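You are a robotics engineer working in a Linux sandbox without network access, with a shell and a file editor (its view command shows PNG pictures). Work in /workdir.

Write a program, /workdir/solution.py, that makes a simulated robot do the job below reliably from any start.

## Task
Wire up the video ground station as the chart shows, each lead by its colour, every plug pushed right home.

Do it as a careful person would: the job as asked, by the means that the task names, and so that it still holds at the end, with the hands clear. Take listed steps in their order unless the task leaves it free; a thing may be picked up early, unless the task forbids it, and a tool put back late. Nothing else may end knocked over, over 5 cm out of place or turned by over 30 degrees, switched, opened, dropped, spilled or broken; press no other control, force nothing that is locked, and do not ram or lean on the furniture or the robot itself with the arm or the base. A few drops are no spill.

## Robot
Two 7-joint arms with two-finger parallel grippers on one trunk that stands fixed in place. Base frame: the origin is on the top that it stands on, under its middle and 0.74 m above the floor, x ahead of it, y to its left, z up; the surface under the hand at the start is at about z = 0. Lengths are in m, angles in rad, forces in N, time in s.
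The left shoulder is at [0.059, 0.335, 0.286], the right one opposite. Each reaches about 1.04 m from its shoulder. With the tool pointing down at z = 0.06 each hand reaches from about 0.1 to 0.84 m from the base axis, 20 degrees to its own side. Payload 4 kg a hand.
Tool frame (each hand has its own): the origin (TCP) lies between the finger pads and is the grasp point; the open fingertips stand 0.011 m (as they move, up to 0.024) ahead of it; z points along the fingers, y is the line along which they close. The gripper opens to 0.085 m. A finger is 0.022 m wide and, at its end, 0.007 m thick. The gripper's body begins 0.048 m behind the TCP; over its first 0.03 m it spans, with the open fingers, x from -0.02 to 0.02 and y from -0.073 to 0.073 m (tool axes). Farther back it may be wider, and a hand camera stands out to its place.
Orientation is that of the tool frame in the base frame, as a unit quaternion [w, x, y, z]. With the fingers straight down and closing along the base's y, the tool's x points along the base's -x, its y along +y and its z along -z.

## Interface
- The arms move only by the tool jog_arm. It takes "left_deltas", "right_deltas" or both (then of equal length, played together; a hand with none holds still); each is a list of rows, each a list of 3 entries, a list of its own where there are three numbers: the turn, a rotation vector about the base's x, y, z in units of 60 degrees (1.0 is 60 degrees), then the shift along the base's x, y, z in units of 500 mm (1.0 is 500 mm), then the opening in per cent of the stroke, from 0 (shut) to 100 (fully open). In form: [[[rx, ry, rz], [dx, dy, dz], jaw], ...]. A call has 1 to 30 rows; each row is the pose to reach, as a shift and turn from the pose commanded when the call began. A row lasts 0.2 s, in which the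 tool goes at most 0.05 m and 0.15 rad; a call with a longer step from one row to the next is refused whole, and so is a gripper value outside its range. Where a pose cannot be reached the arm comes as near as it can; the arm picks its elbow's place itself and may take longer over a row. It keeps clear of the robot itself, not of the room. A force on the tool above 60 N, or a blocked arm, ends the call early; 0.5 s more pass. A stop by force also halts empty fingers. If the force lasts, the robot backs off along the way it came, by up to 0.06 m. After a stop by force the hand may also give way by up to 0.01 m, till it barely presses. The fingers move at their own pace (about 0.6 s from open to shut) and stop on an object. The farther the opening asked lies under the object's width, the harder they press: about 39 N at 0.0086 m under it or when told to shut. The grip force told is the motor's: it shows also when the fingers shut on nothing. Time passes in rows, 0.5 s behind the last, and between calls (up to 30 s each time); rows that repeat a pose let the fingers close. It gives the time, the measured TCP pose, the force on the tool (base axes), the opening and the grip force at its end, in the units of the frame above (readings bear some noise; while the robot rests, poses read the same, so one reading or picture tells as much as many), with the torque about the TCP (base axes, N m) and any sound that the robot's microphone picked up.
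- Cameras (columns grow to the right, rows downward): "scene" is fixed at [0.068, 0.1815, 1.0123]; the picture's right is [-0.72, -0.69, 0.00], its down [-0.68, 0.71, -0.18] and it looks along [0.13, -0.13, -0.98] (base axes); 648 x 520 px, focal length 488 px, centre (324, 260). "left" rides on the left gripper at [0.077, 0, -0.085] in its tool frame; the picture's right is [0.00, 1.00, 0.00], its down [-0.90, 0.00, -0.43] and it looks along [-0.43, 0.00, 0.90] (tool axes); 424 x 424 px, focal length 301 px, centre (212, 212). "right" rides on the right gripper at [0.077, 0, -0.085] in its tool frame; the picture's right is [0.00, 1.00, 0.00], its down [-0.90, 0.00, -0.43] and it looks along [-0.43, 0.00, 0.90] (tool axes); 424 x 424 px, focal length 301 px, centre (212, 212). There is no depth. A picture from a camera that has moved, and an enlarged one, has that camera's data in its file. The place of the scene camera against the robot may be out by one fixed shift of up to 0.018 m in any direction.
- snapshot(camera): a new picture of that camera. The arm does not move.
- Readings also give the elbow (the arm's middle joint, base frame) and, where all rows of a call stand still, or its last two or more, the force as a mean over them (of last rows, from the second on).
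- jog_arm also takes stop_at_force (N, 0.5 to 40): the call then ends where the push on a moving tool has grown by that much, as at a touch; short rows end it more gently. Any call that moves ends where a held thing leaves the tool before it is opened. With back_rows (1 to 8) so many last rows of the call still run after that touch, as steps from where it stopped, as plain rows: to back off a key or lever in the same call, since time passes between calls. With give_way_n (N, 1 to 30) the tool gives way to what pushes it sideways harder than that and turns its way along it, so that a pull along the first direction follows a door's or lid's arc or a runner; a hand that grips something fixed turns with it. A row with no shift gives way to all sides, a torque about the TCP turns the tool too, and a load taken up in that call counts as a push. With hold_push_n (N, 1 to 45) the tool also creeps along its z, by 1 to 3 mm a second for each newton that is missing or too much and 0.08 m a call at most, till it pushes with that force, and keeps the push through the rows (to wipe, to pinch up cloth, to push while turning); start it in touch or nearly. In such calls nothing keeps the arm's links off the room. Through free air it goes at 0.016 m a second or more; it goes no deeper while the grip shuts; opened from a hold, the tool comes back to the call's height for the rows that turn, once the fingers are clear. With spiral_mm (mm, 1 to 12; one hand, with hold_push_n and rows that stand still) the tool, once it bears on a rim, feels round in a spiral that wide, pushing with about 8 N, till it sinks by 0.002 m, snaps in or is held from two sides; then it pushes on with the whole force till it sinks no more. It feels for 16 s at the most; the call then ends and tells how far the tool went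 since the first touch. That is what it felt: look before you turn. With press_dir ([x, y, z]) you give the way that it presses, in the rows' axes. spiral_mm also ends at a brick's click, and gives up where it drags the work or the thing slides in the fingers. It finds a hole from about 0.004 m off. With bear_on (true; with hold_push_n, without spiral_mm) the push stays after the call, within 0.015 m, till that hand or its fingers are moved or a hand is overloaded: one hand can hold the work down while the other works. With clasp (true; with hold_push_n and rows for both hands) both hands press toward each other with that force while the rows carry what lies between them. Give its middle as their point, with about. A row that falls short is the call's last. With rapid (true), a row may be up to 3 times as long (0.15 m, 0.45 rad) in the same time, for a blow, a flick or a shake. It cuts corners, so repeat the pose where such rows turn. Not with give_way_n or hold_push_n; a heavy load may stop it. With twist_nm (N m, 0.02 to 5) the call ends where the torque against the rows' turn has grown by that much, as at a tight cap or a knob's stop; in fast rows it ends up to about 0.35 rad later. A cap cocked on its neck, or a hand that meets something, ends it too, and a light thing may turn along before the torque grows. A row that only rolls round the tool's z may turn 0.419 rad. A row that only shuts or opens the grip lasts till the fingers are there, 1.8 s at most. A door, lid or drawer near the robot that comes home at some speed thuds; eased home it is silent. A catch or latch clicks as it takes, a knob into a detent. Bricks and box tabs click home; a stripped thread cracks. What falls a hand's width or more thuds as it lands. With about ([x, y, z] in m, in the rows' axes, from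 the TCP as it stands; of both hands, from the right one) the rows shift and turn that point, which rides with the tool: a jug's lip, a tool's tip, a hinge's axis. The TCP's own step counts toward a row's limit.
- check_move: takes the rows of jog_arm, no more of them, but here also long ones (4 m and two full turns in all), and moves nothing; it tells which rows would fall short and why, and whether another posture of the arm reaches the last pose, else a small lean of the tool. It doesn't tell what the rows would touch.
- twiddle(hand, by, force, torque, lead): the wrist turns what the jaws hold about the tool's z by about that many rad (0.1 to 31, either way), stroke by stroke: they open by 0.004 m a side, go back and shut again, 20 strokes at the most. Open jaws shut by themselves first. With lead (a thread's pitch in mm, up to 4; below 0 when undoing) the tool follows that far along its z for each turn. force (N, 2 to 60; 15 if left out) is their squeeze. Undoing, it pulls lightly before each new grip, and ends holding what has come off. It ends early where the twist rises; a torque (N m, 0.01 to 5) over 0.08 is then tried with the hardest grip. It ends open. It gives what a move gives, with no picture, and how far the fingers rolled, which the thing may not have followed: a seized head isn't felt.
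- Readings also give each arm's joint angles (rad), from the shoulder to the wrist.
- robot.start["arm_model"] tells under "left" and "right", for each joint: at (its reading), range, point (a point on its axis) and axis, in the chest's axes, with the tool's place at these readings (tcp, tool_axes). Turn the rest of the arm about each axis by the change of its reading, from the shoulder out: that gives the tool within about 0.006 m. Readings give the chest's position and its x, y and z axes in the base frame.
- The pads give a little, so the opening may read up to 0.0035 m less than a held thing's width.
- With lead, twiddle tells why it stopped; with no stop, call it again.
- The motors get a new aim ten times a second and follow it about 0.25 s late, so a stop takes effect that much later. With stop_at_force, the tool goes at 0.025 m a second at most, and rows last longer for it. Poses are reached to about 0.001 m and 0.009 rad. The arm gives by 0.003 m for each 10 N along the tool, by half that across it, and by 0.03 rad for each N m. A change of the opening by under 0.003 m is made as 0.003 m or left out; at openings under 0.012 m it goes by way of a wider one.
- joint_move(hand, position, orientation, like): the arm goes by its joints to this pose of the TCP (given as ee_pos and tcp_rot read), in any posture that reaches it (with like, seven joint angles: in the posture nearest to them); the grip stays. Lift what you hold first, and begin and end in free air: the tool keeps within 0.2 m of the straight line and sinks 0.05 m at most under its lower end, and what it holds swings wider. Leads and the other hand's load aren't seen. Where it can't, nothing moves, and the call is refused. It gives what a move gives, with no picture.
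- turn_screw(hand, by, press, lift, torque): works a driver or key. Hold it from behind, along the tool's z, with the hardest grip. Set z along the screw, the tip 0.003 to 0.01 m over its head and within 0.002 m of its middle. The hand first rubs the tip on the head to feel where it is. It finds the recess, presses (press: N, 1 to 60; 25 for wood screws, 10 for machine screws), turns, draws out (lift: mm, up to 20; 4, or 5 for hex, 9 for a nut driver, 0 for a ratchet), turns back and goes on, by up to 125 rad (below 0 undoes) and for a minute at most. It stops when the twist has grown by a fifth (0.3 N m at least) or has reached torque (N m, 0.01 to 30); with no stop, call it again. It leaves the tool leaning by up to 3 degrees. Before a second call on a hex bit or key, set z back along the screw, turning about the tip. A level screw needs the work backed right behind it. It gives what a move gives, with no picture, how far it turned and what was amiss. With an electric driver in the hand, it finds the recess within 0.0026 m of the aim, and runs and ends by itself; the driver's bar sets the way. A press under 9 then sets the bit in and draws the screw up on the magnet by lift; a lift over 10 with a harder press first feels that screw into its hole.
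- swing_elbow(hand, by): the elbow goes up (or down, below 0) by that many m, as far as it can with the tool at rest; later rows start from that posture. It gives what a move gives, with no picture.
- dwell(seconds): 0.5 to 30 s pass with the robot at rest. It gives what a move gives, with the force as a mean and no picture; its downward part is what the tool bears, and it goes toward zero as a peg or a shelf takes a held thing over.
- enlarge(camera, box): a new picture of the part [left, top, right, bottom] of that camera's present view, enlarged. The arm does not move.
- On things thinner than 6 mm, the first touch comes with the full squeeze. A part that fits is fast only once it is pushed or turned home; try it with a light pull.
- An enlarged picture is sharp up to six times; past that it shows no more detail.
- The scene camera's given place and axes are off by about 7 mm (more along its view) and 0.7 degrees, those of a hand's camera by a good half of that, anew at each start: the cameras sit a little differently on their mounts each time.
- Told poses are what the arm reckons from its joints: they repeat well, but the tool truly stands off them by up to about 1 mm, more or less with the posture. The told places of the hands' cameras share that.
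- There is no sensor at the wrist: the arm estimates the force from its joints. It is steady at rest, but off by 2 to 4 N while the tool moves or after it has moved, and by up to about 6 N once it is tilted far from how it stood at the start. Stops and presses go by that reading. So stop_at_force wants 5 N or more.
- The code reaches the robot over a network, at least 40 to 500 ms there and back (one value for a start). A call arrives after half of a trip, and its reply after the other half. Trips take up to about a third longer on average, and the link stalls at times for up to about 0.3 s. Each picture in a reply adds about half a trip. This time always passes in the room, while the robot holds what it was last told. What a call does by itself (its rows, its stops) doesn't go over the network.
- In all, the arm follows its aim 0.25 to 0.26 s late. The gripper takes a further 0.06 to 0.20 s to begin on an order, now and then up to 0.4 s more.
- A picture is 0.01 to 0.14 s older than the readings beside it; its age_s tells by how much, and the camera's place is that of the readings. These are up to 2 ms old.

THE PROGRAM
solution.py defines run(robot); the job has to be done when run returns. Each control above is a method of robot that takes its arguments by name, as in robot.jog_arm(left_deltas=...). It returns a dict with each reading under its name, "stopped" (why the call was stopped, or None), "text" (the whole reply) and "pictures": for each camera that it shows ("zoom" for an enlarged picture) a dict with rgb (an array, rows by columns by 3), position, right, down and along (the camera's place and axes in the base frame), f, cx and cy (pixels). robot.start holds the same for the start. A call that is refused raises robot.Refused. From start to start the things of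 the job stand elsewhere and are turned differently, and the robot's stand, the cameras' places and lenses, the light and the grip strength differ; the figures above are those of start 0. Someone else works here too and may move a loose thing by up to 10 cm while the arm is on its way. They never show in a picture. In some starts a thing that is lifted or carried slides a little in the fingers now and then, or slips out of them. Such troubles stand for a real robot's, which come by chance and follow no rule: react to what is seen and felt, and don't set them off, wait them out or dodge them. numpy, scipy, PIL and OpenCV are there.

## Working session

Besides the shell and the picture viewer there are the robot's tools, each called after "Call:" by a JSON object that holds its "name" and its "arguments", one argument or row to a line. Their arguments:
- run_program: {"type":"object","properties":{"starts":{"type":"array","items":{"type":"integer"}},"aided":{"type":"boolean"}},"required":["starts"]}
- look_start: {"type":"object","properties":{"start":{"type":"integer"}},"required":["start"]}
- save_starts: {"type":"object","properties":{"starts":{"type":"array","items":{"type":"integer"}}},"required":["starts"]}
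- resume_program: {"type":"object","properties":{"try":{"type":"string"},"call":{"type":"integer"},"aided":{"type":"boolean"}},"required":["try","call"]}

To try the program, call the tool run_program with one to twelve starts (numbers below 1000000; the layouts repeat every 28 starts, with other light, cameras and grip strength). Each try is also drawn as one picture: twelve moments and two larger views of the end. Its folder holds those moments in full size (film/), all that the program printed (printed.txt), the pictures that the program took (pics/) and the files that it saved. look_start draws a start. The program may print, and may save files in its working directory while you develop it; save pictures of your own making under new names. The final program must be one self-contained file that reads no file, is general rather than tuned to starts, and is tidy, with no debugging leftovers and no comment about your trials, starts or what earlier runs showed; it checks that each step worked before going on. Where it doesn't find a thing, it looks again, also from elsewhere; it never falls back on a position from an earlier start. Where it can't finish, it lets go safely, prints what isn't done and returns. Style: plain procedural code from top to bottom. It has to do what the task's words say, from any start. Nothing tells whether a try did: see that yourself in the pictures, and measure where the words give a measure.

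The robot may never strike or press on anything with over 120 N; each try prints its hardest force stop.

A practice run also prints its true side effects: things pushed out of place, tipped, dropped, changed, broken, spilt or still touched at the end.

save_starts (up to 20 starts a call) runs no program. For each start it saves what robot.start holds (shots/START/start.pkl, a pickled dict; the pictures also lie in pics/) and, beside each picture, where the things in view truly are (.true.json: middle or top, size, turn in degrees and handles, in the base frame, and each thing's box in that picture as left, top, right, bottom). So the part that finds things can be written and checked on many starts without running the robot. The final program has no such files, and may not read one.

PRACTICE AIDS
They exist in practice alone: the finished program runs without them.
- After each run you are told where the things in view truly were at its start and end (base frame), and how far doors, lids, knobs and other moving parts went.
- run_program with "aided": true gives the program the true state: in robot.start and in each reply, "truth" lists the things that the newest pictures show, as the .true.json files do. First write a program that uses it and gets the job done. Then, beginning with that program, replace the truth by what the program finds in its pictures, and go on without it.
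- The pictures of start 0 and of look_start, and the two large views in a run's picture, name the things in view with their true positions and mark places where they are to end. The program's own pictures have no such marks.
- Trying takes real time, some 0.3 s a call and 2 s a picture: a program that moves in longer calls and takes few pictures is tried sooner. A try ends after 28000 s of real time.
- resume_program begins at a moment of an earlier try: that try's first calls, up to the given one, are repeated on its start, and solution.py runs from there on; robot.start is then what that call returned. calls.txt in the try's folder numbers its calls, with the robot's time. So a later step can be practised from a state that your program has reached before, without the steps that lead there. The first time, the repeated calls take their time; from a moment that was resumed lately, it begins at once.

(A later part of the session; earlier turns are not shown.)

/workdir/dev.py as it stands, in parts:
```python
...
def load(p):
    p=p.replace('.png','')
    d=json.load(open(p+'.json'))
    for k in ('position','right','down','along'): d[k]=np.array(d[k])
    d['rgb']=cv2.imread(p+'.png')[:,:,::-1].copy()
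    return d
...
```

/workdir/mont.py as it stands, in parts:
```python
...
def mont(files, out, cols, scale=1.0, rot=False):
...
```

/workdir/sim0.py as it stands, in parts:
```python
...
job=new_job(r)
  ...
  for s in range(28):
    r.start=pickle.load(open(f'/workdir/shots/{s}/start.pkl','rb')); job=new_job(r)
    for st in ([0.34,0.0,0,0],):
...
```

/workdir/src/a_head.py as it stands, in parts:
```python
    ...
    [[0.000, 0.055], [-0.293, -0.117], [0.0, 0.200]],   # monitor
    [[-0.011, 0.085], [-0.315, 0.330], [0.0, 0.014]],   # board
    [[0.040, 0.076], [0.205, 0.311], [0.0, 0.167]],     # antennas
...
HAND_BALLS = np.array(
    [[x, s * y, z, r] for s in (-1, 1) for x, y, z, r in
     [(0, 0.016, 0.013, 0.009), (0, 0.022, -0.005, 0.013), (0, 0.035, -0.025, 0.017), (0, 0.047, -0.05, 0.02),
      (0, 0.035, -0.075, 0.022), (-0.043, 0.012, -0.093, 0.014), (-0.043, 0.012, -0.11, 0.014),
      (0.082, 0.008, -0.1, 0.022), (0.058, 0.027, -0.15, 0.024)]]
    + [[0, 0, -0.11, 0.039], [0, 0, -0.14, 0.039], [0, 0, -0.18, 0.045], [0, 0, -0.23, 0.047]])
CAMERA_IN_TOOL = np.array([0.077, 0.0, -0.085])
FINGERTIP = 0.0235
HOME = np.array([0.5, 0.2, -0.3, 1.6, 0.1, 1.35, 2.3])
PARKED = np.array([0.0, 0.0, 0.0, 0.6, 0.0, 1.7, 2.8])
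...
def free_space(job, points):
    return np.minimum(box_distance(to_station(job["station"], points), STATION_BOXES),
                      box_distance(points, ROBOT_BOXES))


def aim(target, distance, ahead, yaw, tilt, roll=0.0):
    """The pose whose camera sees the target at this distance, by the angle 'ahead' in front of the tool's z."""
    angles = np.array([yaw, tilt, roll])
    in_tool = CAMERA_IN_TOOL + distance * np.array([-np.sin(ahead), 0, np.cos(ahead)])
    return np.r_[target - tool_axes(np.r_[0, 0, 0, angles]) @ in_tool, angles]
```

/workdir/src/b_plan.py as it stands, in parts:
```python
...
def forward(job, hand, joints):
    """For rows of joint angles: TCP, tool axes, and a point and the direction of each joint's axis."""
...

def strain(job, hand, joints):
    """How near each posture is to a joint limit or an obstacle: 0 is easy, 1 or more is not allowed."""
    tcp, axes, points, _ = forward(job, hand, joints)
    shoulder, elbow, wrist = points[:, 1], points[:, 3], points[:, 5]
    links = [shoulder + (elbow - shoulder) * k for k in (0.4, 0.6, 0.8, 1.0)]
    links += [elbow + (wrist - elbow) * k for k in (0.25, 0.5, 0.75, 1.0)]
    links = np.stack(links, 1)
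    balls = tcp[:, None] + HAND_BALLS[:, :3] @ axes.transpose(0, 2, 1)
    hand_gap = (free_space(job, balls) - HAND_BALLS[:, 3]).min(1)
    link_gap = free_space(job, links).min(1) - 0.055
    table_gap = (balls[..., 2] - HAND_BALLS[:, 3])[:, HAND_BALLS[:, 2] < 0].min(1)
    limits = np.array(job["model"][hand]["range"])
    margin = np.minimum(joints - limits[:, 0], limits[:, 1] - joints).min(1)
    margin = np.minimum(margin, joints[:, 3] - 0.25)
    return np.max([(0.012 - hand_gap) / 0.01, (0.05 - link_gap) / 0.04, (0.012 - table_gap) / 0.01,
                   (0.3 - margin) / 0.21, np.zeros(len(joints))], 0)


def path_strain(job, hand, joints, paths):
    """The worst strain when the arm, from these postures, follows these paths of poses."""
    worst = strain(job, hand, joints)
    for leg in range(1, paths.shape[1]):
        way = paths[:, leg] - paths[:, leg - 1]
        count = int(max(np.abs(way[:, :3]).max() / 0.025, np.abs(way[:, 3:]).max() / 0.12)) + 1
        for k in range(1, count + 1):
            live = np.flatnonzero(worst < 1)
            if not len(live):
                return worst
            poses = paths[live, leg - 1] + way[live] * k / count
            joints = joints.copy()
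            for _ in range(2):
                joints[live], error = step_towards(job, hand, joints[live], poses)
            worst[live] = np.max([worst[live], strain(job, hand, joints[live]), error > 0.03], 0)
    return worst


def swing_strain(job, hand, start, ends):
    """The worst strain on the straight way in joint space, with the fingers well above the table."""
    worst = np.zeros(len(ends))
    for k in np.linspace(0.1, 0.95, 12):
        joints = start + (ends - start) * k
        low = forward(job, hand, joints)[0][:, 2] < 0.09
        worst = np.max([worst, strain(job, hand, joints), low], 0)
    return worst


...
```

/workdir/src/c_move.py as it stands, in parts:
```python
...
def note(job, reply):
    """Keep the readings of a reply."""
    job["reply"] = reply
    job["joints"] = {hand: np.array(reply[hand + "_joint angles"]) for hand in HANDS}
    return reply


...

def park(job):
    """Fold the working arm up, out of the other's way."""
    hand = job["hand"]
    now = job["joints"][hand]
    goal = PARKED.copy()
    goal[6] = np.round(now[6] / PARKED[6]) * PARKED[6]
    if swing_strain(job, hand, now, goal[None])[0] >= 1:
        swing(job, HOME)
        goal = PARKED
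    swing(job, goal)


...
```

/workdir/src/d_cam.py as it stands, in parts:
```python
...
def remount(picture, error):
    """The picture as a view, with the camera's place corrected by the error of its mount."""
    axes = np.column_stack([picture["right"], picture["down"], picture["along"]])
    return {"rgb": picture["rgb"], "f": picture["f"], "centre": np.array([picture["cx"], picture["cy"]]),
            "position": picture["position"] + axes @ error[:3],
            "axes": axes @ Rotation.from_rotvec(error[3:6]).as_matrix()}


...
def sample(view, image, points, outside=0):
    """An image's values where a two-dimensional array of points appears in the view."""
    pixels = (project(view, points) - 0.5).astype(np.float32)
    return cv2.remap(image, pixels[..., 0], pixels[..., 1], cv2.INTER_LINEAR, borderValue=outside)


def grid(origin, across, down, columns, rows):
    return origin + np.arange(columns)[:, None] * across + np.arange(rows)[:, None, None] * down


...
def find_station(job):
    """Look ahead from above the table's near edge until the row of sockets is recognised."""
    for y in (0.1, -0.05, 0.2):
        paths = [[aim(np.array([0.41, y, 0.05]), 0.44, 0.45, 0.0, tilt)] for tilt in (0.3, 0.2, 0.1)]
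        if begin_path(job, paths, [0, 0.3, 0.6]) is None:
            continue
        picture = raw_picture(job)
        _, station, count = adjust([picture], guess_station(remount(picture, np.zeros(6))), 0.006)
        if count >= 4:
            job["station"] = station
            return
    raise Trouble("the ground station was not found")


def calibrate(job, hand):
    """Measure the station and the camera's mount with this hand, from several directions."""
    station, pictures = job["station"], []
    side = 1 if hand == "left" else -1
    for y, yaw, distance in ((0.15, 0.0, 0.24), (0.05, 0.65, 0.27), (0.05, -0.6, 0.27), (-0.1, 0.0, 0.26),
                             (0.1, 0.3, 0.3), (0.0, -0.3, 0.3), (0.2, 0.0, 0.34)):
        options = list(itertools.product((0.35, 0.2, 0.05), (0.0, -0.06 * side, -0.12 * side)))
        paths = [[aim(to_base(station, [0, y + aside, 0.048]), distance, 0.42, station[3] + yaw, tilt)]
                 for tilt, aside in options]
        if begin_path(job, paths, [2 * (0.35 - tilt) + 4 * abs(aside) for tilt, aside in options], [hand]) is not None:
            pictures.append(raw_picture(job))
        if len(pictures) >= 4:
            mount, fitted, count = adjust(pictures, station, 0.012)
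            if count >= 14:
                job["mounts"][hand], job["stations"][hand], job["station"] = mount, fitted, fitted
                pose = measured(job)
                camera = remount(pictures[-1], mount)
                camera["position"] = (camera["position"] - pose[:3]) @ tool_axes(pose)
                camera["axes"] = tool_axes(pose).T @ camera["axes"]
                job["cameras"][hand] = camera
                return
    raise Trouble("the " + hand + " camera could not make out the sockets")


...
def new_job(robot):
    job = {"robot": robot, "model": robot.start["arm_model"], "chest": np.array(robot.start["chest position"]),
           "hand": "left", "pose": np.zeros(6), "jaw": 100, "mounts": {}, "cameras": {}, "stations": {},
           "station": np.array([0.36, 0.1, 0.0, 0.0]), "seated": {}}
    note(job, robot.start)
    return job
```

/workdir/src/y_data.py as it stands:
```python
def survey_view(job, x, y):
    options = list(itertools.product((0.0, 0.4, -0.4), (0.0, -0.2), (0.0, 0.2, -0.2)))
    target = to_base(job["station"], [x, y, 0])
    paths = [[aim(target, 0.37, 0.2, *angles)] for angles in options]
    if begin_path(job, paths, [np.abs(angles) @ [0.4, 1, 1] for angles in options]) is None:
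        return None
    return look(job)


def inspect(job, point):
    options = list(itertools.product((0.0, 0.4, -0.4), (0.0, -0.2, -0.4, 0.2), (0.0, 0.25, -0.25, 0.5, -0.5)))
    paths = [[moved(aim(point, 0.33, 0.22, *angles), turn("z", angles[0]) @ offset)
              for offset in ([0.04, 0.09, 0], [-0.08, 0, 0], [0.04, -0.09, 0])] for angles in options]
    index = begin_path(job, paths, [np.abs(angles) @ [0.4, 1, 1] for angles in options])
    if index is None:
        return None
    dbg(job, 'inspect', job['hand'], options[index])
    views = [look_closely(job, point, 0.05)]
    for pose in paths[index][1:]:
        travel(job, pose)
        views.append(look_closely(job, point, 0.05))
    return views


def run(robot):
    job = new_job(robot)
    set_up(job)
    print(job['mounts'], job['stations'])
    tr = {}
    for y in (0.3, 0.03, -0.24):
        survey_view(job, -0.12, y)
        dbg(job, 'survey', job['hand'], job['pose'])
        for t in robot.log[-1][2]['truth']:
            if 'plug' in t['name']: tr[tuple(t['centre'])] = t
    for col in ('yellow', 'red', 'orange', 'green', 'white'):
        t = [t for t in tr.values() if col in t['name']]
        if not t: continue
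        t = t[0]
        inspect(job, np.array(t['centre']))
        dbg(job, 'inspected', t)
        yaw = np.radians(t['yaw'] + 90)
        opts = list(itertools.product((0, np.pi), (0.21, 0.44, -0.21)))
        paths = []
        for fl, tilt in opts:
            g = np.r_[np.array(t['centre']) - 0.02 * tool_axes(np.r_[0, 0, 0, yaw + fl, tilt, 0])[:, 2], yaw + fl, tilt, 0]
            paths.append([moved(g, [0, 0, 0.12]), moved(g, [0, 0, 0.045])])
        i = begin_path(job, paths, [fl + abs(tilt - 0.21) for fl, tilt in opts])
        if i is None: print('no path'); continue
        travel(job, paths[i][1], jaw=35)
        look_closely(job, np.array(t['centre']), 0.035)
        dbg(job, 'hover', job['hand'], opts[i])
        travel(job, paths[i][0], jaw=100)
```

Call:
{"name": "run_program", "arguments": {
  "starts": [10,14,26],
  "aided": true
}}

```text
start 10: the program ran to its end; ended at 140 s after 81 calls; force stops 0; side effects: none; picture: runs/010_start10/film.png
truly, at the start (base frame, m): white power lead middle [0.344, 0.395, 0.003]; white power plug middle [0.439, 0.397, 0.006], turned -104.0 degrees; white power plug middle [0.426, 0.349, 0.006], turned -104.0 degrees; green video lead middle [0.218, 0.164, 0.002]; green video plug middle [0.334, 0.191, 0.006], turned -85.0 degrees; green video plug middle [0.341, 0.143, 0.006], turned -95.0 degrees; orange power lead middle [0.201, 0.02, 0.002]; orange power plug middle [0.301, 0.038, 0.006], turned -93.0 degrees; orange power plug middle [0.3, -0.012, 0.006], turned -97.0 degrees; red power lead middle [0.195, -0.112, 0.002]; red power plug middle [0.316, -0.117, 0.006], turned -104.0 degrees; red power plug middle [0.304, -0.165, 0.006], turned -104.0 degrees; yellow video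 plug middle [0.312, -0.304, 0.006], turned -73.0 degrees; yellow video plug middle [0.327, -0.352, 0.006], turned -73.0 degrees; wiring chart middle [0.586, 0.06, 0.133], turned -90.0 degrees; solder reel middle [0.625, -0.34, 0.013], turned -120.0 degrees
truly, at the end (base frame, m): white power lead middle [0.344, 0.395, 0.003]; white power plug middle [0.439, 0.397, 0.006], turned -104.0 degrees; white power plug middle [0.426, 0.349, 0.006], turned -104.0 degrees; green video lead middle [0.218, 0.164, 0.002]; green video plug middle [0.334, 0.191, 0.006], turned -85.0 degrees; green video plug middle [0.341, 0.143, 0.006], turned -95.0 degrees; orange power lead middle [0.201, 0.02, 0.002]; orange power plug middle [0.301, 0.038, 0.006], turned -93.0 degrees; orange power plug middle [0.3, -0.012, 0.006], turned -97.0 degrees; red power lead middle [0.195, -0.112, 0.002]; red power plug middle [0.316, -0.117, 0.006], turned -104.0 degrees; red power plug middle [0.304, -0.165, 0.006], turned -104.0 degrees; yellow video lead middle [0.226, -0.336, 0.003]; yellow video plug middle [0.312, -0.304, 0.006], turned -73.0 degrees; yellow video plug middle [0.327, -0.352, 0.006], turned -73.0 degrees; wiring chart middle [0.586, 0.06, 0.133], turned -90.0 degrees
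{'right': array([ 0.0005, -0.0014, -0.0006, -0.0021, -0.0052, -0.0049]), 'left': array([ 0.0006,  0.0009, -0.005 ,  0.0002, -0.0022, -0.0033])} {'right': array([ 0.3899,  0.0006,  0.    , -0.0001]), 'left': array([ 0.3901,  0.0011, -0.    , -0.0002])}
[28] survey left [ 0.273   0.3025  0.2773  0.4007  0.0039 -0.0008]
[30] survey left [ 0.2732  0.0306  0.278   0.002   0.002  -0.    ]
[32] survey left [ 0.2729 -0.2391  0.2767 -0.006  -0.002  -0.    ]
[33] inspect left (0.0, 0.0, -0.25)
[38] inspected {'name': 'yellow video plug', 'centre': [0.312, -0.304, 0.006], 'size': [0.012, 0.012, 0.051], 'yaw': -73.0, 'tilt': 90, 'foot_top_z': [0.0, 0.012]}
[41] hover left (0, 0.21)
[43] inspect left (0.0, 0.0, 0.0)
[48] inspected {'name': 'red power plug', 'centre': [0.316, -0.117, 0.006], 'size': [0.012, 0.012, 0.046], 'yaw': -104.0, 'tilt': 90, 'foot_top_z': [0.0, 0.012]}
[51] hover left (0, 0.21)
[53] inspect left (0.0, 0.0, 0.0)
[58] inspected {'name': 'orange power plug', 'centre': [0.301, 0.038, 0.006], 'size': [0.012, 0.012, 0.046], 'yaw': -93.0, 'tilt': 90, 'foot_top_z': [0.0, 0.012]}
[61] hover left (0, 0.21)
[63] inspect left (0.4, 0.0, 0.0)
[68] inspected {'name': 'green video plug', 'centre': [0.334, 0.191, 0.006], 'size': [0.012, 0.012, 0.051], 'yaw': -85.0, 'tilt': 90, 'foot_top_z': [0.0, 0.012]}
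[74] hover right (0, 0.21)
[76] inspect right (-0.4, 0.0, 0.5)
[81] inspected {'name': 'white power plug', 'centre': [0.439, 0.397, 0.006], 'size': [0.012, 0.012, 0.046], 'yaw': -104.0, 'tilt': 90, 'foot_top_z': [0.0, 0.012]}
no path
real time 97

start 14: the program ran to its end; ended at 208 s after 94 calls; force stops 0; side effects: none; picture: runs/010_start14/film.png
truly, at the start (base frame, m): white power lead middle [0.304, 0.418, 0.003]; white power plug middle [0.397, 0.403, 0.006], turned -114.0 degrees; white power plug middle [0.376, 0.358, 0.006], turned -114.0 degrees; green video lead middle [0.202, 0.199, 0.002]; green video plug middle [0.315, 0.249, 0.006], turned -78.0 degrees; green video plug middle [0.325, 0.2, 0.006], turned -78.0 degrees; orange power lead middle [0.301, 0.2, 0.005]; orange power plug middle [0.409, 0.195, 0.006], turned -111.0 degrees; orange power plug middle [0.391, 0.148, 0.006], turned -111.0 degrees; red power lead middle [0.285, -0.059, 0.002]; red power plug middle [0.373, 0.025, 0.006], turned -58.0 degrees; red power plug middle [0.399, -0.018, 0.006], turned -58.0 degrees; yellow video lead middle [0.277, -0.214, 0.003]; yellow video plug middle [0.341, -0.143, 0.006], turned -57.0 degrees; yellow video plug middle [0.368, -0.184, 0.006], turned -57.0 degrees; wiring chart middle [0.636, 0.16, 0.133], turned -90.0 degrees
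truly, at the end (base frame, m): white power lead middle [0.304, 0.418, 0.003]; white power plug middle [0.397, 0.403, 0.006], turned -114.0 degrees; white power plug middle [0.376, 0.358, 0.006], turned -114.0 degrees; green video lead middle [0.202, 0.199, 0.002]; green video plug middle [0.315, 0.249, 0.006], turned -78.0 degrees; green video plug middle [0.325, 0.2, 0.006], turned -78.0 degrees; orange power lead middle [0.301, 0.2, 0.005]; orange power plug middle [0.409, 0.195, 0.006], turned -111.0 degrees; orange power plug middle [0.391, 0.148, 0.006], turned -111.0 degrees; red power lead middle [0.285, -0.059, 0.002]; red power plug middle [0.373, 0.025, 0.006], turned -58.0 degrees; red power plug middle [0.399, -0.018, 0.006], turned -58.0 degrees; yellow video lead middle [0.277, -0.214, 0.003]; yellow video plug middle [0.341, -0.143, 0.006], turned -57.0 degrees; yellow video plug middle [0.368, -0.184, 0.006], turned -57.0 degrees; wiring chart middle [0.636, 0.16, 0.133], turned -90.0 degrees
{'right': array([ 0.0001, -0.0029, -0.0075,  0.0042,  0.002 ,  0.0034]), 'left': array([ 0.0048, -0.0006, -0.0095, -0.0049,  0.0032, -0.0058])} {'right': array([ 0.4404,  0.1005, -0.    , -0.0022]), 'left': array([ 0.4396,  0.1006,  0.    , -0.0005])}
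[30] survey left [ 0.3234  0.4008  0.2772 -0.004   0.004  -0.002 ]
[33] survey left [ 0.3231  0.1302  0.2778 -0.002  -0.      0.002 ]
[36] survey left [ 0.3234 -0.1398  0.2775  0.004  -0.006  -0.002 ]
[37] inspect left (0.0, 0.0, 0.0)
[42] inspected {'name': 'yellow video plug', 'centre': [0.341, -0.143, 0.006], 'size': [0.012, 0.012, 0.051], 'yaw': -57.0, 'tilt': 90, 'foot_top_z': [0.0, 0.012]}
[45] hover left (0, 0.21)
[47] inspect left (0.0, 0.0, 0.0)
[52] inspected {'name': 'red power plug', 'centre': [0.373, 0.025, 0.006], 'size': [0.012, 0.012, 0.046], 'yaw': -58.0, 'tilt': 90, 'foot_top_z': [0.0, 0.012]}
[55] hover left (0, 0.21)
[58] inspect left (0.0, 0.0, 0.0)
[63] inspected {'name': 'orange power plug', 'centre': [0.409, 0.195, 0.006], 'size': [0.012, 0.012, 0.046], 'yaw': -111.0, 'tilt': 90, 'foot_top_z': [0.0, 0.012]}
[66] hover left (0, 0.21)
[69] inspect left (0.4, 0.0, 0.0)
[74] inspected {'name': 'green video plug', 'centre': [0.315, 0.249, 0.006], 'size': [0.012, 0.012, 0.051], 'yaw': -78.0, 'tilt': 90, 'foot_top_z': [0.0, 0.012]}
[80] hover right (0, 0.21)
[85] inspect left (0.0, 0.0, 0.25)
[90] inspected {'name': 'white power plug', 'centre': [0.397, 0.403, 0.006], 'size': [0.012, 0.012, 0.046], 'yaw': -114.0, 'tilt': 90, 'foot_top_z': [0.0, 0.012]}
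[93] hover left (0, 0.21)
real time 136

start 26: the program crashed; ended at 130 s after 51 calls; force stops 1, the hardest at 69 N; side effects: none; picture: runs/010_start26/film.png
truly, at the start (base frame, m): white power lead middle [0.262, 0.41, 0.003]; white power plug middle [0.346, 0.451, 0.006], turned -79.0 degrees; white power plug middle [0.356, 0.402, 0.006], turned -79.0 degrees; green video lead middle [0.119, 0.171, 0.003]; green video plug middle [0.213, 0.251, 0.006], turned -60.0 degrees; green video plug middle [0.238, 0.208, 0.006], turned -62.0 degrees; orange power lead middle [0.206, 0.099, 0.002]; orange power plug middle [0.301, 0.139, 0.006], turned -82.0 degrees; orange power plug middle [0.309, 0.089, 0.006], turned -82.0 degrees; red power lead middle [0.195, -0.029, 0.002]; red power plug middle [0.299, 0.034, 0.006], turned -71.0 degrees; red power plug middle [0.315, -0.013, 0.006], turned -71.0 degrees; yellow video lead middle [0.211, -0.22, 0.003]; yellow video plug middle [0.275, -0.148, 0.006], turned -57.0 degrees; yellow video plug middle [0.302, -0.19, 0.006], turned -57.0 degrees; wiring chart middle [0.536, 0.11, 0.133], turned -90.0 degrees
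truly, at the end (base frame, m): white power lead middle [0.262, 0.41, 0.003]; white power plug middle [0.346, 0.451, 0.006], turned -79.0 degrees; white power plug middle [0.356, 0.402, 0.006], turned -79.0 degrees; green video lead middle [0.119, 0.171, 0.003]; green video plug middle [0.213, 0.251, 0.006], turned -60.0 degrees; green video plug middle [0.238, 0.208, 0.006], turned -62.0 degrees; orange power lead middle [0.206, 0.099, 0.002]; orange power plug middle [0.301, 0.139, 0.006], turned -82.0 degrees; orange power plug middle [0.309, 0.089, 0.006], turned -82.0 degrees; red power lead middle [0.195, -0.029, 0.002]; red power plug middle [0.299, 0.034, 0.006], turned -71.0 degrees; red power plug middle [0.315, -0.013, 0.006], turned -71.0 degrees; yellow video lead middle [0.211, -0.22, 0.003]; yellow video plug middle [0.275, -0.148, 0.006], turned -57.0 degrees; yellow video plug middle [0.302, -0.19, 0.006], turned -57.0 degrees; wiring chart middle [0.536, 0.11, 0.133], turned -90.0 degrees
{'right': array([-0.0011,  0.0005,  0.0034, -0.0032, -0.0015, -0.0035]), 'left': array([ 0.005 , -0.0004, -0.0013,  0.0055,  0.0046, -0.0068])} {'right': array([ 0.3388,  0.0507,  0.    , -0.001 ]), 'left': array([ 0.3389,  0.05  , -0.    , -0.0041])}
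[26] survey left [ 0.2236  0.3503  0.278  -0.002  -0.      0.002 ]
[29] survey left [0.2226 0.0806 0.2778 0.006  0.004  0.002 ]
[31] survey left [ 0.2212 -0.1893  0.2771 -0.002  -0.006  -0.    ]
[32] inspect left (0.0, 0.0, 0.0)
[37] inspected {'name': 'yellow video plug', 'centre': [0.275, -0.148, 0.006], 'size': [0.012, 0.012, 0.051], 'yaw': -57.0, 'tilt': 90, 'foot_top_z': [0.0, 0.012]}
[40] hover left (0, 0.21)
[45] inspect right (0.0, 0.0, 0.0)
[50] inspected {'name': 'red power plug', 'centre': [0.299, 0.034, 0.006], 'size': [0.012, 0.012, 0.046], 'yaw': -71.0, 'tilt': 90, 'foot_top_z': [0.0, 0.012]}
   # 51 joint_move None | stopped (right hand): the force on the tool passed its limit at 69 N (the readings are from after the stop); t
real time 81
Traceback (most recent call last):
  File "solution.py", line 561, in run
    try: _run(L)
         ~~~~^^^
  File "solution.py", line 528, in run
    i = begin_path(job, paths, [fl + abs(tilt - 0.21) for fl, tilt in opts])
  File "solution.py", line 309, in begin_path
    swing(job, joints)
    ~~~~~^^^^^^^^^^^^^
  File "solution.py", line 284, in swing
    raise Trouble(reply["stopped"])
<run_path>.Trouble: stopped (right hand): the force on the tool passed its limit at 69 N (the readings are from after the stop); the commanded pose is now the measured one
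```

```bash
cd /workdir; ls runs; for r in runs/01[012]*; do echo $r; cut -c1-200 $r/printed.txt | grep -v inspected; done; ls runs/010*
```

```text
003_start0
004_start0
005_start0
006_start0
007_start0
008_start0
009_start0
010_start10
010_start14
010_start26
runs/010_start10
{'right': array([ 0.0005, -0.0014, -0.0006, -0.0021, -0.0052, -0.0049]), 'left': array([ 0.0006,  0.0009, -0.005 ,  0.0002, -0.0022, -0.0033])} {'right': array([ 0.3899,  0.0006,  0.    , -0.0001]), '
[28] survey left [ 0.273   0.3025  0.2773  0.4007  0.0039 -0.0008]
[30] survey left [ 0.2732  0.0306  0.278   0.002   0.002  -0.    ]
[32] survey left [ 0.2729 -0.2391  0.2767 -0.006  -0.002  -0.    ]
[33] inspect left (0.0, 0.0, -0.25)
[41] hover left (0, 0.21)
[43] inspect left (0.0, 0.0, 0.0)
[51] hover left (0, 0.21)
[53] inspect left (0.0, 0.0, 0.0)
[61] hover left (0, 0.21)
[63] inspect left (0.4, 0.0, 0.0)
[74] hover right (0, 0.21)
[76] inspect right (-0.4, 0.0, 0.5)
no path
real time 97
runs/010_start14
{'right': array([ 0.0001, -0.0029, -0.0075,  0.0042,  0.002 ,  0.0034]), 'left': array([ 0.0048, -0.0006, -0.0095, -0.0049,  0.0032, -0.0058])} {'right': array([ 0.4404,  0.1005, -0.    , -0.0022]), '
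[30] survey left [ 0.3234  0.4008  0.2772 -0.004   0.004  -0.002 ]
[33] survey left [ 0.3231  0.1302  0.2778 -0.002  -0.      0.002 ]
[36] survey left [ 0.3234 -0.1398  0.2775  0.004  -0.006  -0.002 ]
[37] inspect left (0.0, 0.0, 0.0)
[45] hover left (0, 0.21)
[47] inspect left (0.0, 0.0, 0.0)
[55] hover left (0, 0.21)
[58] inspect left (0.0, 0.0, 0.0)
[66] hover left (0, 0.21)
[69] inspect left (0.4, 0.0, 0.0)
[80] hover right (0, 0.21)
[85] inspect left (0.0, 0.0, 0.25)
[93] hover left (0, 0.21)
real time 136
runs/010_start26
{'right': array([-0.0011,  0.0005,  0.0034, -0.0032, -0.0015, -0.0035]), 'left': array([ 0.005 , -0.0004, -0.0013,  0.0055,  0.0046, -0.0068])} {'right': array([ 0.3388,  0.0507,  0.    , -0.001 ]), '
[26] survey left [ 0.2236  0.3503  0.278  -0.002  -0.      0.002 ]
[29] survey left [0.2226 0.0806 0.2778 0.006  0.004  0.002 ]
[31] survey left [ 0.2212 -0.1893  0.2771 -0.002  -0.006  -0.    ]
[32] inspect left (0.0, 0.0, 0.0)
[40] hover left (0, 0.21)
[45] inspect right (0.0, 0.0, 0.0)
   # 51 joint_move None | stopped (right hand): the force on the tool passed its limit at 69 N (the readings are from after the stop); t
real time 81
Traceback (most recent call last):
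  File "solution.py", line 561, in run
    try: _run(L)
         ~~~~^^^
  File "solution.py", line 528, in run
    i = begin_path(job, paths, [fl + abs(tilt - 0.21) for fl, tilt in opts])
  File "solution.py", line 309, in begin_path
    swing(job, joints)
    ~~~~~^^^^^^^^^^^^^
  File "solution.py", line 284, in swing
    raise Trouble(reply["stopped"])
<run_path>.Trouble: stopped (right hand): the force on the tool passed its limit at 69 N (the readings are from after the stop); the commanded pose is now the measured one
runs/010_start10:
calls.txt
film
film.png
log.pkl
pics
printed.txt
solution.py

runs/010_start14:
calls.txt
film
film.png
log.pkl
pics
printed.txt
solution.py

runs/010_start26:
calls.txt
film
film.png
log.pkl
pics
printed.txt
solution.py
```

```bash
cd /workdir; python3 - <<'EOF'
from sim0 import *
L=pickle.load(open('runs/010_start26/log.pkl','rb'))
for i in range(41,52):
    n,kw,rep=L[i]
    if n in('joint_move',): print(i,kw['hand'],np.array(kw['position']),np.array(kw['like']),'->',rep[kw['hand']+'_joint angles'],rep[kw['hand']+'_ee_pos'],rep['t'])
    elif 'right_joint angles' in rep: print(i,n,rep['right_joint angles'],rep['right_ee_pos'],rep['t'])
print(L[51][2]['text'])
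job['station']=np.array([0.339,0.05,0,0])
a=np.array(L[49][2]['right_joint angles']); b=np.array(L[51][1]['like'])
for k in np.linspace(0,1,11):
    q=(a+(b-a)*k)[None]; print(q[0],forward(job,'right',q)[0],strain(job,'right',q))
EOF
```

```text
41 jog_arm [0.07, 0.0, 0.073, 0.599, -0.005, 1.702, 0.002] [0.4683, -0.3284, 0.7602] 104.7
42 left [0.351 0.078 0.321] [ 0.5   0.2  -0.3   1.6   0.1   1.35  2.3 ] -> [0.476, 0.201, -0.328, 1.602, 0.103, 1.346, 2.293] [0.3506, 0.0773, 0.3208] 110.5
43 left [0.489 0.168 0.536] [ 0.238  0.101 -0.164  1.101  0.051  1.523  2.546] -> [0.216, 0.103, -0.19, 1.096, 0.058, 1.527, 2.541] [0.4893, 0.1691, 0.5359] 112.8
44 left [0.468 0.329 0.76 ] [0.  0.  0.  0.6 0.  1.7 2.8] -> [-0.014, 0.002, -0.009, 0.595, -0.005, 1.703, 2.803] [0.4683, 0.3288, 0.7599] 115.3
45 right [0.344 0.124 0.243] [ 1.063  0.584  0.097  1.259 -0.056  1.302  2.174] -> [1.07, 0.581, 0.108, 1.264, -0.063, 1.295, 2.176] [0.3438, 0.1242, 0.2427] 122.6
47 jog_arm [1.182, 0.281, 0.045, 1.742, -0.01, 1.122, 2.014] [0.2238, 0.0332, 0.2434] 124.9
49 jog_arm [0.888, 0.272, 0.161, 1.758, -0.045, 1.121, 2.431] [0.3446, -0.0568, 0.2427] 127.2
51 right [0.295 0.033 0.146] [1.229 0.399 0.176 1.974 0.125 0.622 2.306] -> [1.094, 0.333, 0.169, 1.827, 0.155, 0.974, 2.276] [0.3354, -0.0292, 0.2051] 129.8
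t: 129.8
left_ee_pos: [0.4682, 0.3292, 0.7599]
left_tcp_rot: [0.401, -0.155, 0.9, -0.071]
left_wrist_force: [1.4, -0.3, -1.3]
left_ft_torque: [0.06, -0.09, 0.05]
left_width: 0.0848
left_finger_force: 0.0
left_joint angles: [-0.014, 0.003, -0.009, 0.593, -0.007, 1.705, 2.803]
left_elbow: [0.061, 0.336, 0.707]
right_ee_pos: [0.3354, -0.0292, 0.2051]
right_tcp_rot: [0.075, -0.077, 0.993, -0.053]
right_wrist_force: [0.8, -1.0, -1.2]
right_ft_torque: [-0.2, 0.0, 0.08]
right_width: 0.0852
right_finger_force: 0.0
right_joint angles: [1.094, 0.333, 0.169, 1.827, 0.155, 0.974, 2.276]
right_elbow: [0.129, -0.2089, 0.6829]
chest position: [-0.0002, 0.0003, 0.2858]
chest axes: [[1.0, 0.0002, 0.0], [-0.0002, 1.0, 0.0001], [0.0, -0.0001, 1.0]]
stops so far: 1, the hardest at 69 N
stopped (right hand): the force on the tool passed its limit at 69 N (the readings are from after the stop); the commanded pose is now the measured one
[ 0.888  0.272  0.161  1.758 -0.045  1.121  2.431] [[ 0.345 -0.057  0.243]] [0.]
[ 0.922  0.285  0.163  1.78  -0.028  1.071  2.418] [[ 0.343 -0.049  0.232]] [0.182]
[ 0.956  0.297  0.164  1.801 -0.011  1.021  2.406] [[ 0.341 -0.04   0.221]] [0.699]
[0.99  0.31  0.166 1.823 0.006 0.971 2.393] [[ 0.337 -0.031  0.211]] [0.342]
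[1.024 0.323 0.167 1.844 0.023 0.921 2.381] [[ 0.334 -0.022  0.201]] [0.064]
[1.059 0.336 0.169 1.866 0.04  0.872 2.368] [[ 0.329 -0.013  0.191]] [0.249]
[1.093 0.348 0.17  1.887 0.057 0.822 2.356] [[ 0.324 -0.003  0.181]] [0.]
[1.127 0.361 0.172 1.909 0.074 0.772 2.343] [[0.318 0.006 0.172]] [0.]
[1.161 0.374 0.173 1.931 0.091 0.722 2.331] [[0.311 0.015 0.163]] [0.]
[1.195 0.387 0.175 1.952 0.108 0.672 2.318] [[0.304 0.024 0.154]] [0.]
[1.229 0.399 0.176 1.974 0.125 0.622 2.306] [[0.295 0.032 0.146]] [0.]
```

View /workdir/runs/010_start26/film.png

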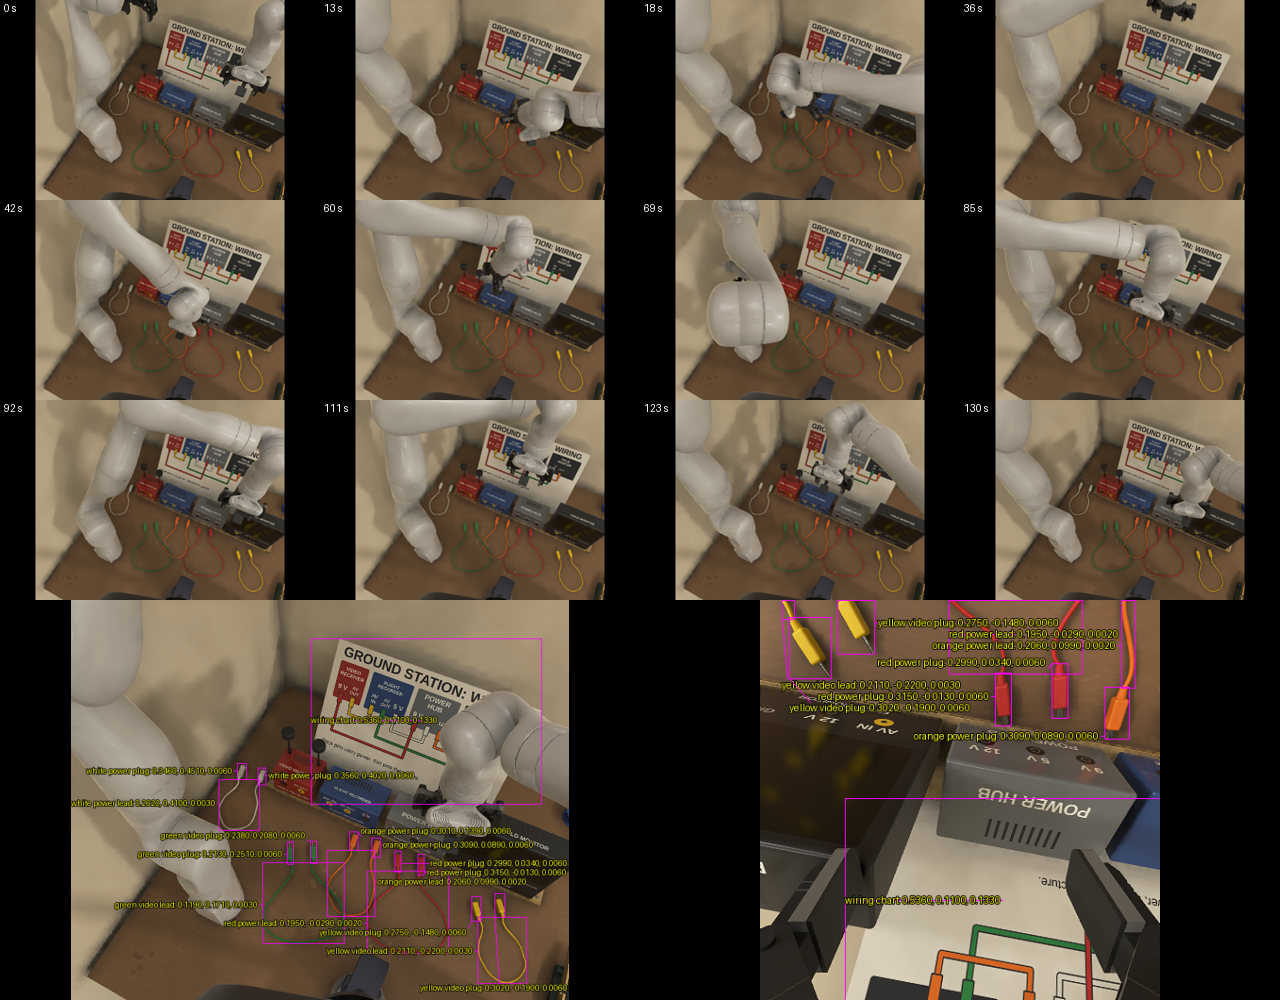

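```bash
cd /workdir; cat > lg.py <<'EOF'
import pickle,cv2,numpy as np
def loadlog(run):
    L=pickle.load(open(f'/workdir/runs/{run}/log.pkl','rb'))
    for n,kw,rep in L:
        for p in (rep.get('pictures') or {}).values():
            p['rgb']=cv2.imdecode(p['rgb'],1)
    return L
def pic(L,i): return list(L[i][2]['pictures'].values())[0]
def bgr(L,i): return pic(L,i)['rgb'][:,:,::-1]
EOF
python3 - <<'EOF'
from lg import *; from mont import *
ims=[]
for r,ids in (('010_start10',[28,30,32,34,36,38,41,77,79,81]),('010_start14',[30,33,36,59,61,63,66,86,88,93])):
    L=loadlog(r); ims+=[bgr(L,i) for i in ids]
mont(ims,'v/a.png',5,0.9,rot=True)
EOF
```

```text
(no output)
```

View /workdir/v/a.png

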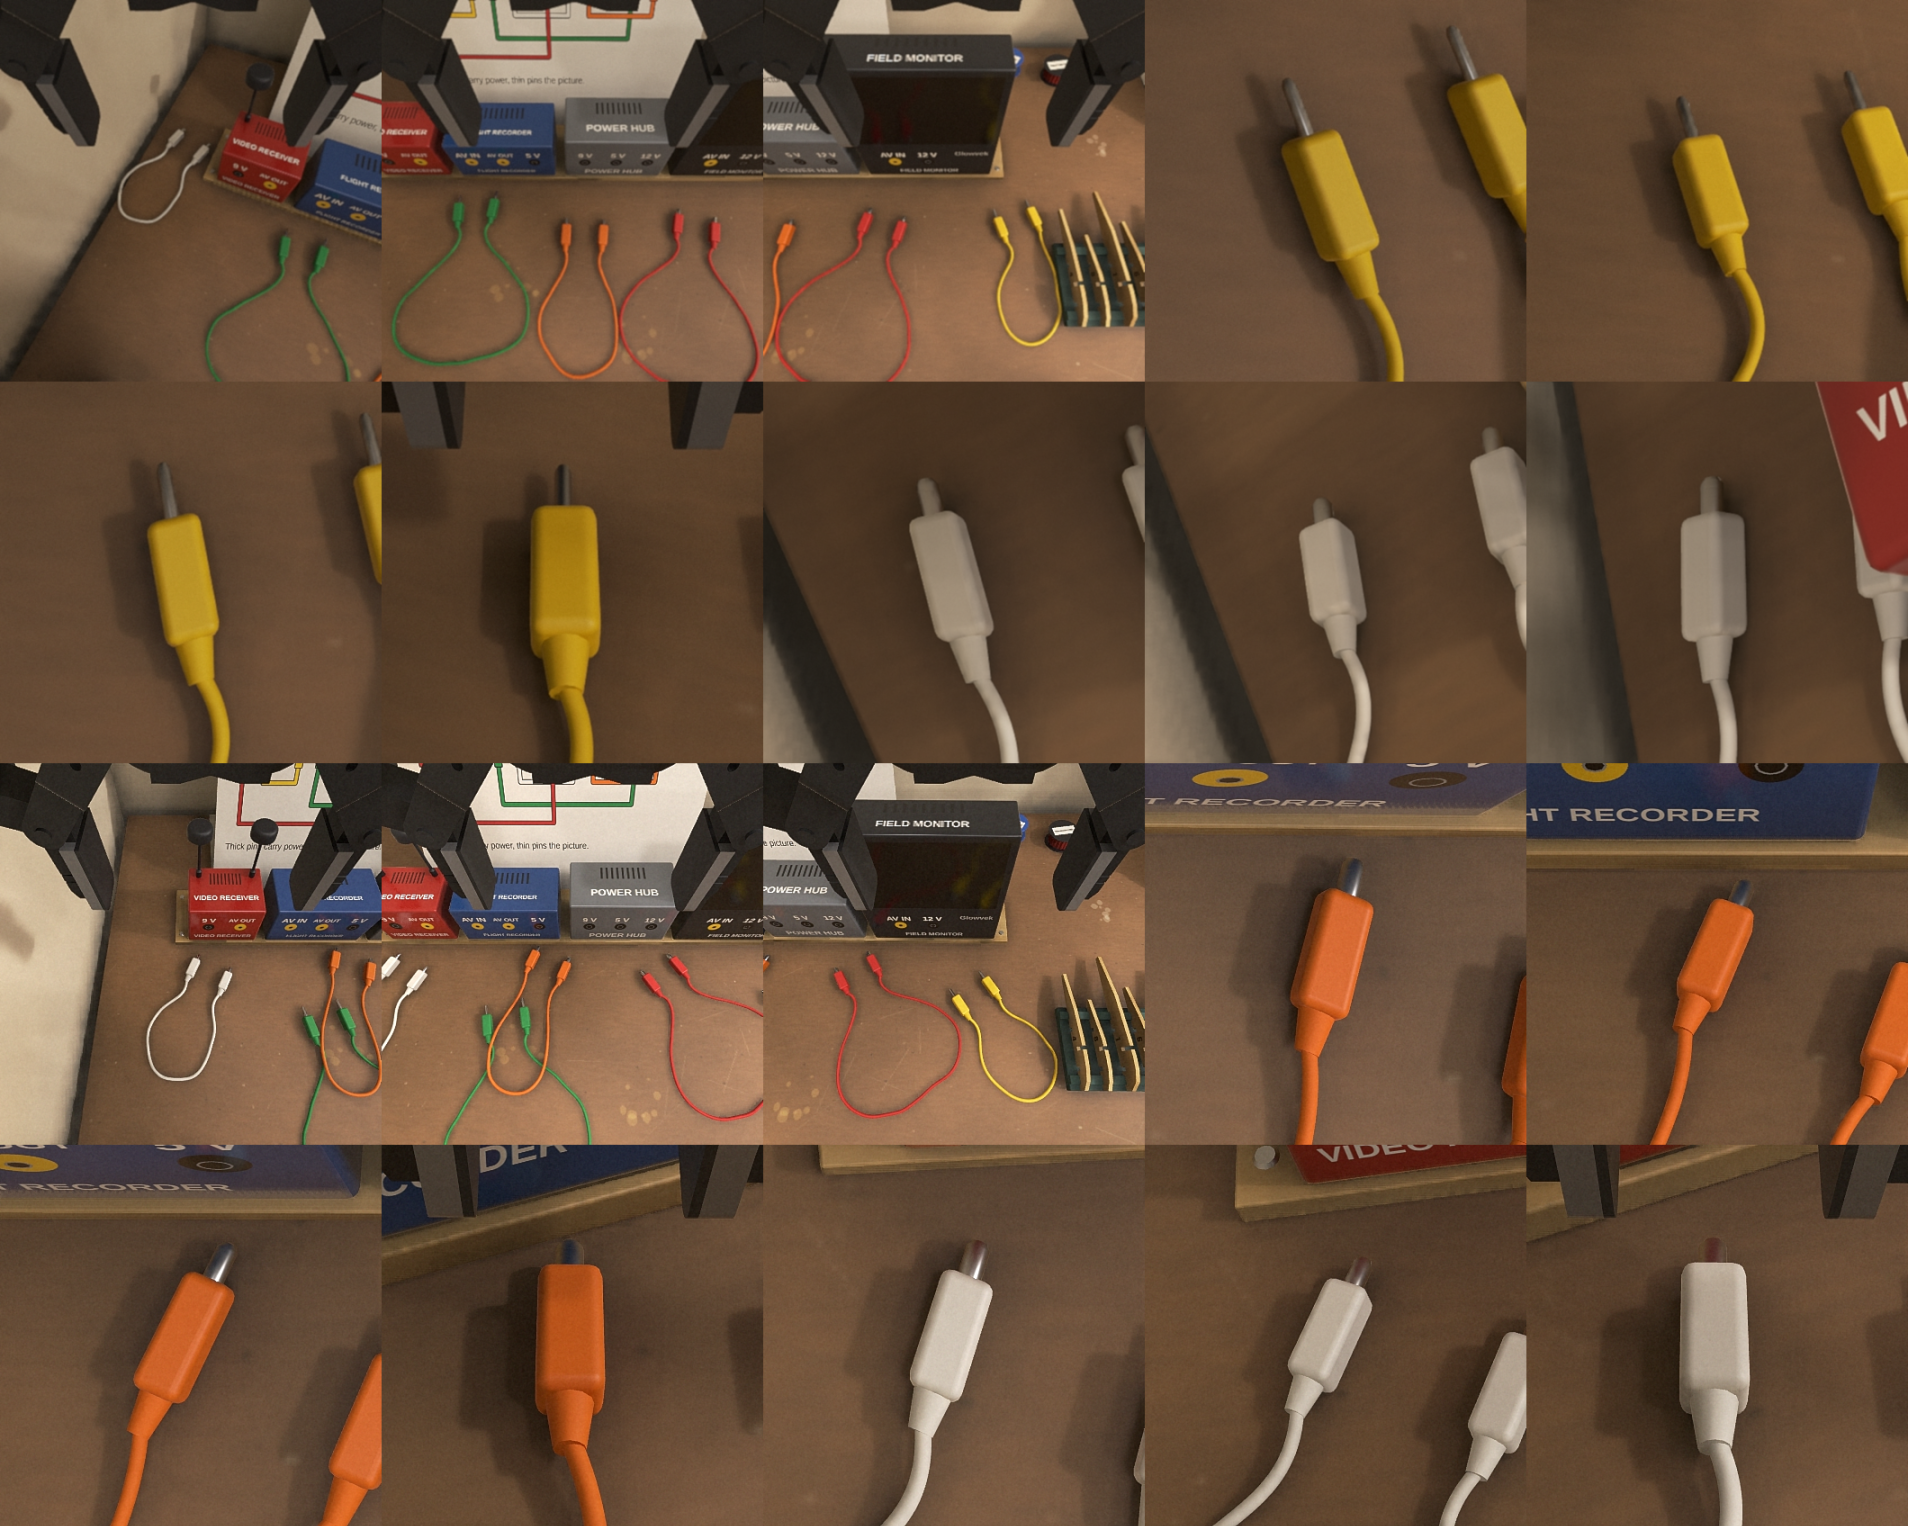

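```bash
cd /workdir; python3 - <<'EOF'
from sim0 import *
from lg import *; from mont import *
ims=[]
def rule(im,o,px,step=0.02):
    for y in np.arange(0.3,0.62,step):
        u=int((o[1]-y)/px); cv2.line(im,(u,0),(u,40),(0,255,255),1); cv2.putText(im,f'{y*100:.0f}',(u-8,52),0,0.4,(0,255,255))
    return im
for s,dy in ((3,0.05),(10,0),(2,0)):
    d=pickle.load(open(f'shots/{s}/start.pkl','rb')); v=remount(d['pictures']['scene'],np.zeros(6))
    o=np.array([0.2,0.62+dy,-0.74]); im=sample(v,v['rgb'],grid(o,np.array([0,-0.001,0]),np.array([-0.002,0,0]),340,500))[:,:,::-1].copy()
    ims.append(rule(im,o-[0,dy,0],0.001))
L=loadlog('010_start14'); e=np.array([ 0.0048, -0.0006, -0.0095, -0.0049,  0.0032, -0.0058])
for i,z in ((30,0),(30,0.014)):
    v=remount(pic(L,i),e); o=np.array([0.8,0.72,z]); im=sample(v,v['rgb'],grid(o,np.array([0,-0.001,0]),np.array([-0.001,0,0]),340,500))[:,:,::-1].copy()
    for x in np.arange(0.3,0.76,0.02):
        r=int(round((0.75-x)/0.001)); cv2.line(im,(300,r),(340,r),(0,255,255),1); cv2.putText(im,f'{x*100:.0f}',(280,r+4),0,0.4,(0,255,255))
    ims.append(rule(im,o-[0,0.1,0],0.001))
mont(ims,'v/a.png',5,1.1)
EOF
```

```text
(no output)
```

View /workdir/v/a.png

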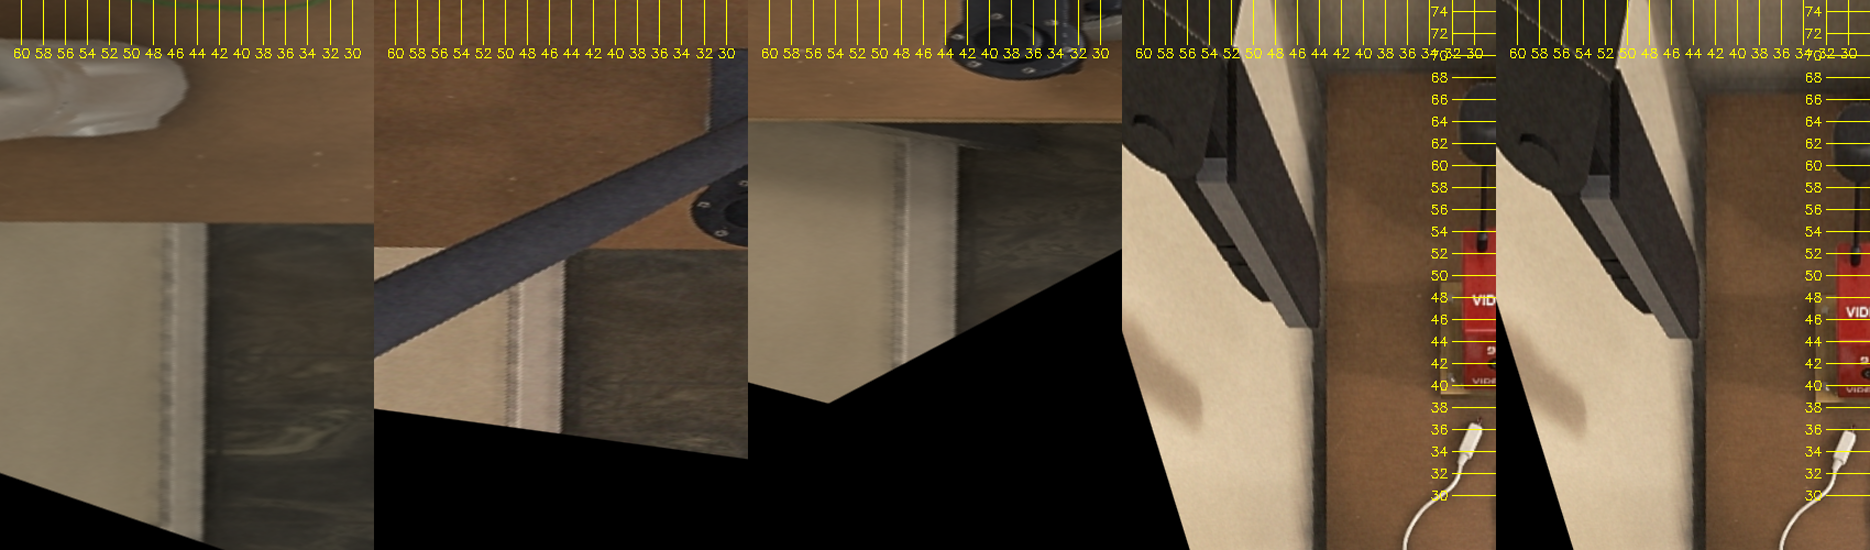

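```bash
cd /workdir/src; cat > ../sub.py <<'EOF'
def sub(f,a,b,n=None):
    f='/workdir/src/'+f; s=open(f).read(); assert a in s,(f,a)
    assert n or s.count(a)==1,(f,a,s.count(a)); open(f,'w').write(s.replace(a,b))
EOF
cd ..; python3 - <<'EOF'
from sub import sub
sub('a_head.py','[[-0.011, 0.085]','[[-0.008, 0.085]')
sub('a_head.py','FINGERTIP = 0.0235','FINGERTIP = 0.0235\nOPEN, SHUT = 35, 0')
sub('b_plan.py','def strain(job, hand, joints):','def strain(job, hand, joints, leeway=0.0):')
sub('b_plan.py','hand_gap = (free_space(job, balls) - HAND_BALLS[:, 3]).min(1)','hand_gap = (free_space(job, balls) - HAND_BALLS[:, 3]).min(1) - leeway')
sub('b_plan.py','    worst = strain(job, hand, joints)\n','    worst = strain(job, hand, joints, 0.018)\n')
sub('b_plan.py','''    for k in np.linspace(0.1, 0.95, 12):
        joints = start + (ends - start) * k
        low = forward(job, hand, joints)[0][:, 2] < 0.09
        worst = np.max([worst, strain(job, hand, joints), low], 0)
''','''    for k in np.linspace(0.05, 0.95, 19):
        joints = start + (ends - start) * k
        low = forward(job, hand, joints)[0][:, 2] < 0.09
        worst = np.max([worst, strain(job, hand, joints, min(0.016, 0.08 * k)), low], 0)
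''')
sub('d_cam.py','''    park(job)
    job["hand"] = "right"''','''    rows = [[[0, 0, 0], [0, 0, 0], OPEN]]
    note(job, job["robot"].jog_arm(left_deltas=rows, right_deltas=rows))
    park(job)
    job["hand"] = "right"''')
sub('d_cam.py','"jaw": 100','"jaw": OPEN')
sub('d_cam.py','0.44, 0.45, 0.0, tilt)] for tilt in (0.3, 0.2, 0.1)]','0.44, 0.38, 0.0, tilt)] for tilt in (0.35, 0.25, 0.15)]')
sub('d_cam.py','distance, 0.42, station','distance, 0.38, station')
sub('y_data.py','aim(point, 0.33, 0.22, *angles)','aim(point, 0.33, 0.17, *angles)')
sub('y_data.py','[-0.08, 0, 0]','[-0.07, 0, 0]')
sub('y_data.py',', jaw=100','')
sub('y_data.py','aim(target, 0.37, 0.2, *angles)','aim(target, 0.39, 0.13, *angles)')
EOF
cd src; cat a_head.py b_plan.py c_move.py d_cam.py y_data.py z_dev.py > ../solution.py
```

```text
(no output)
```

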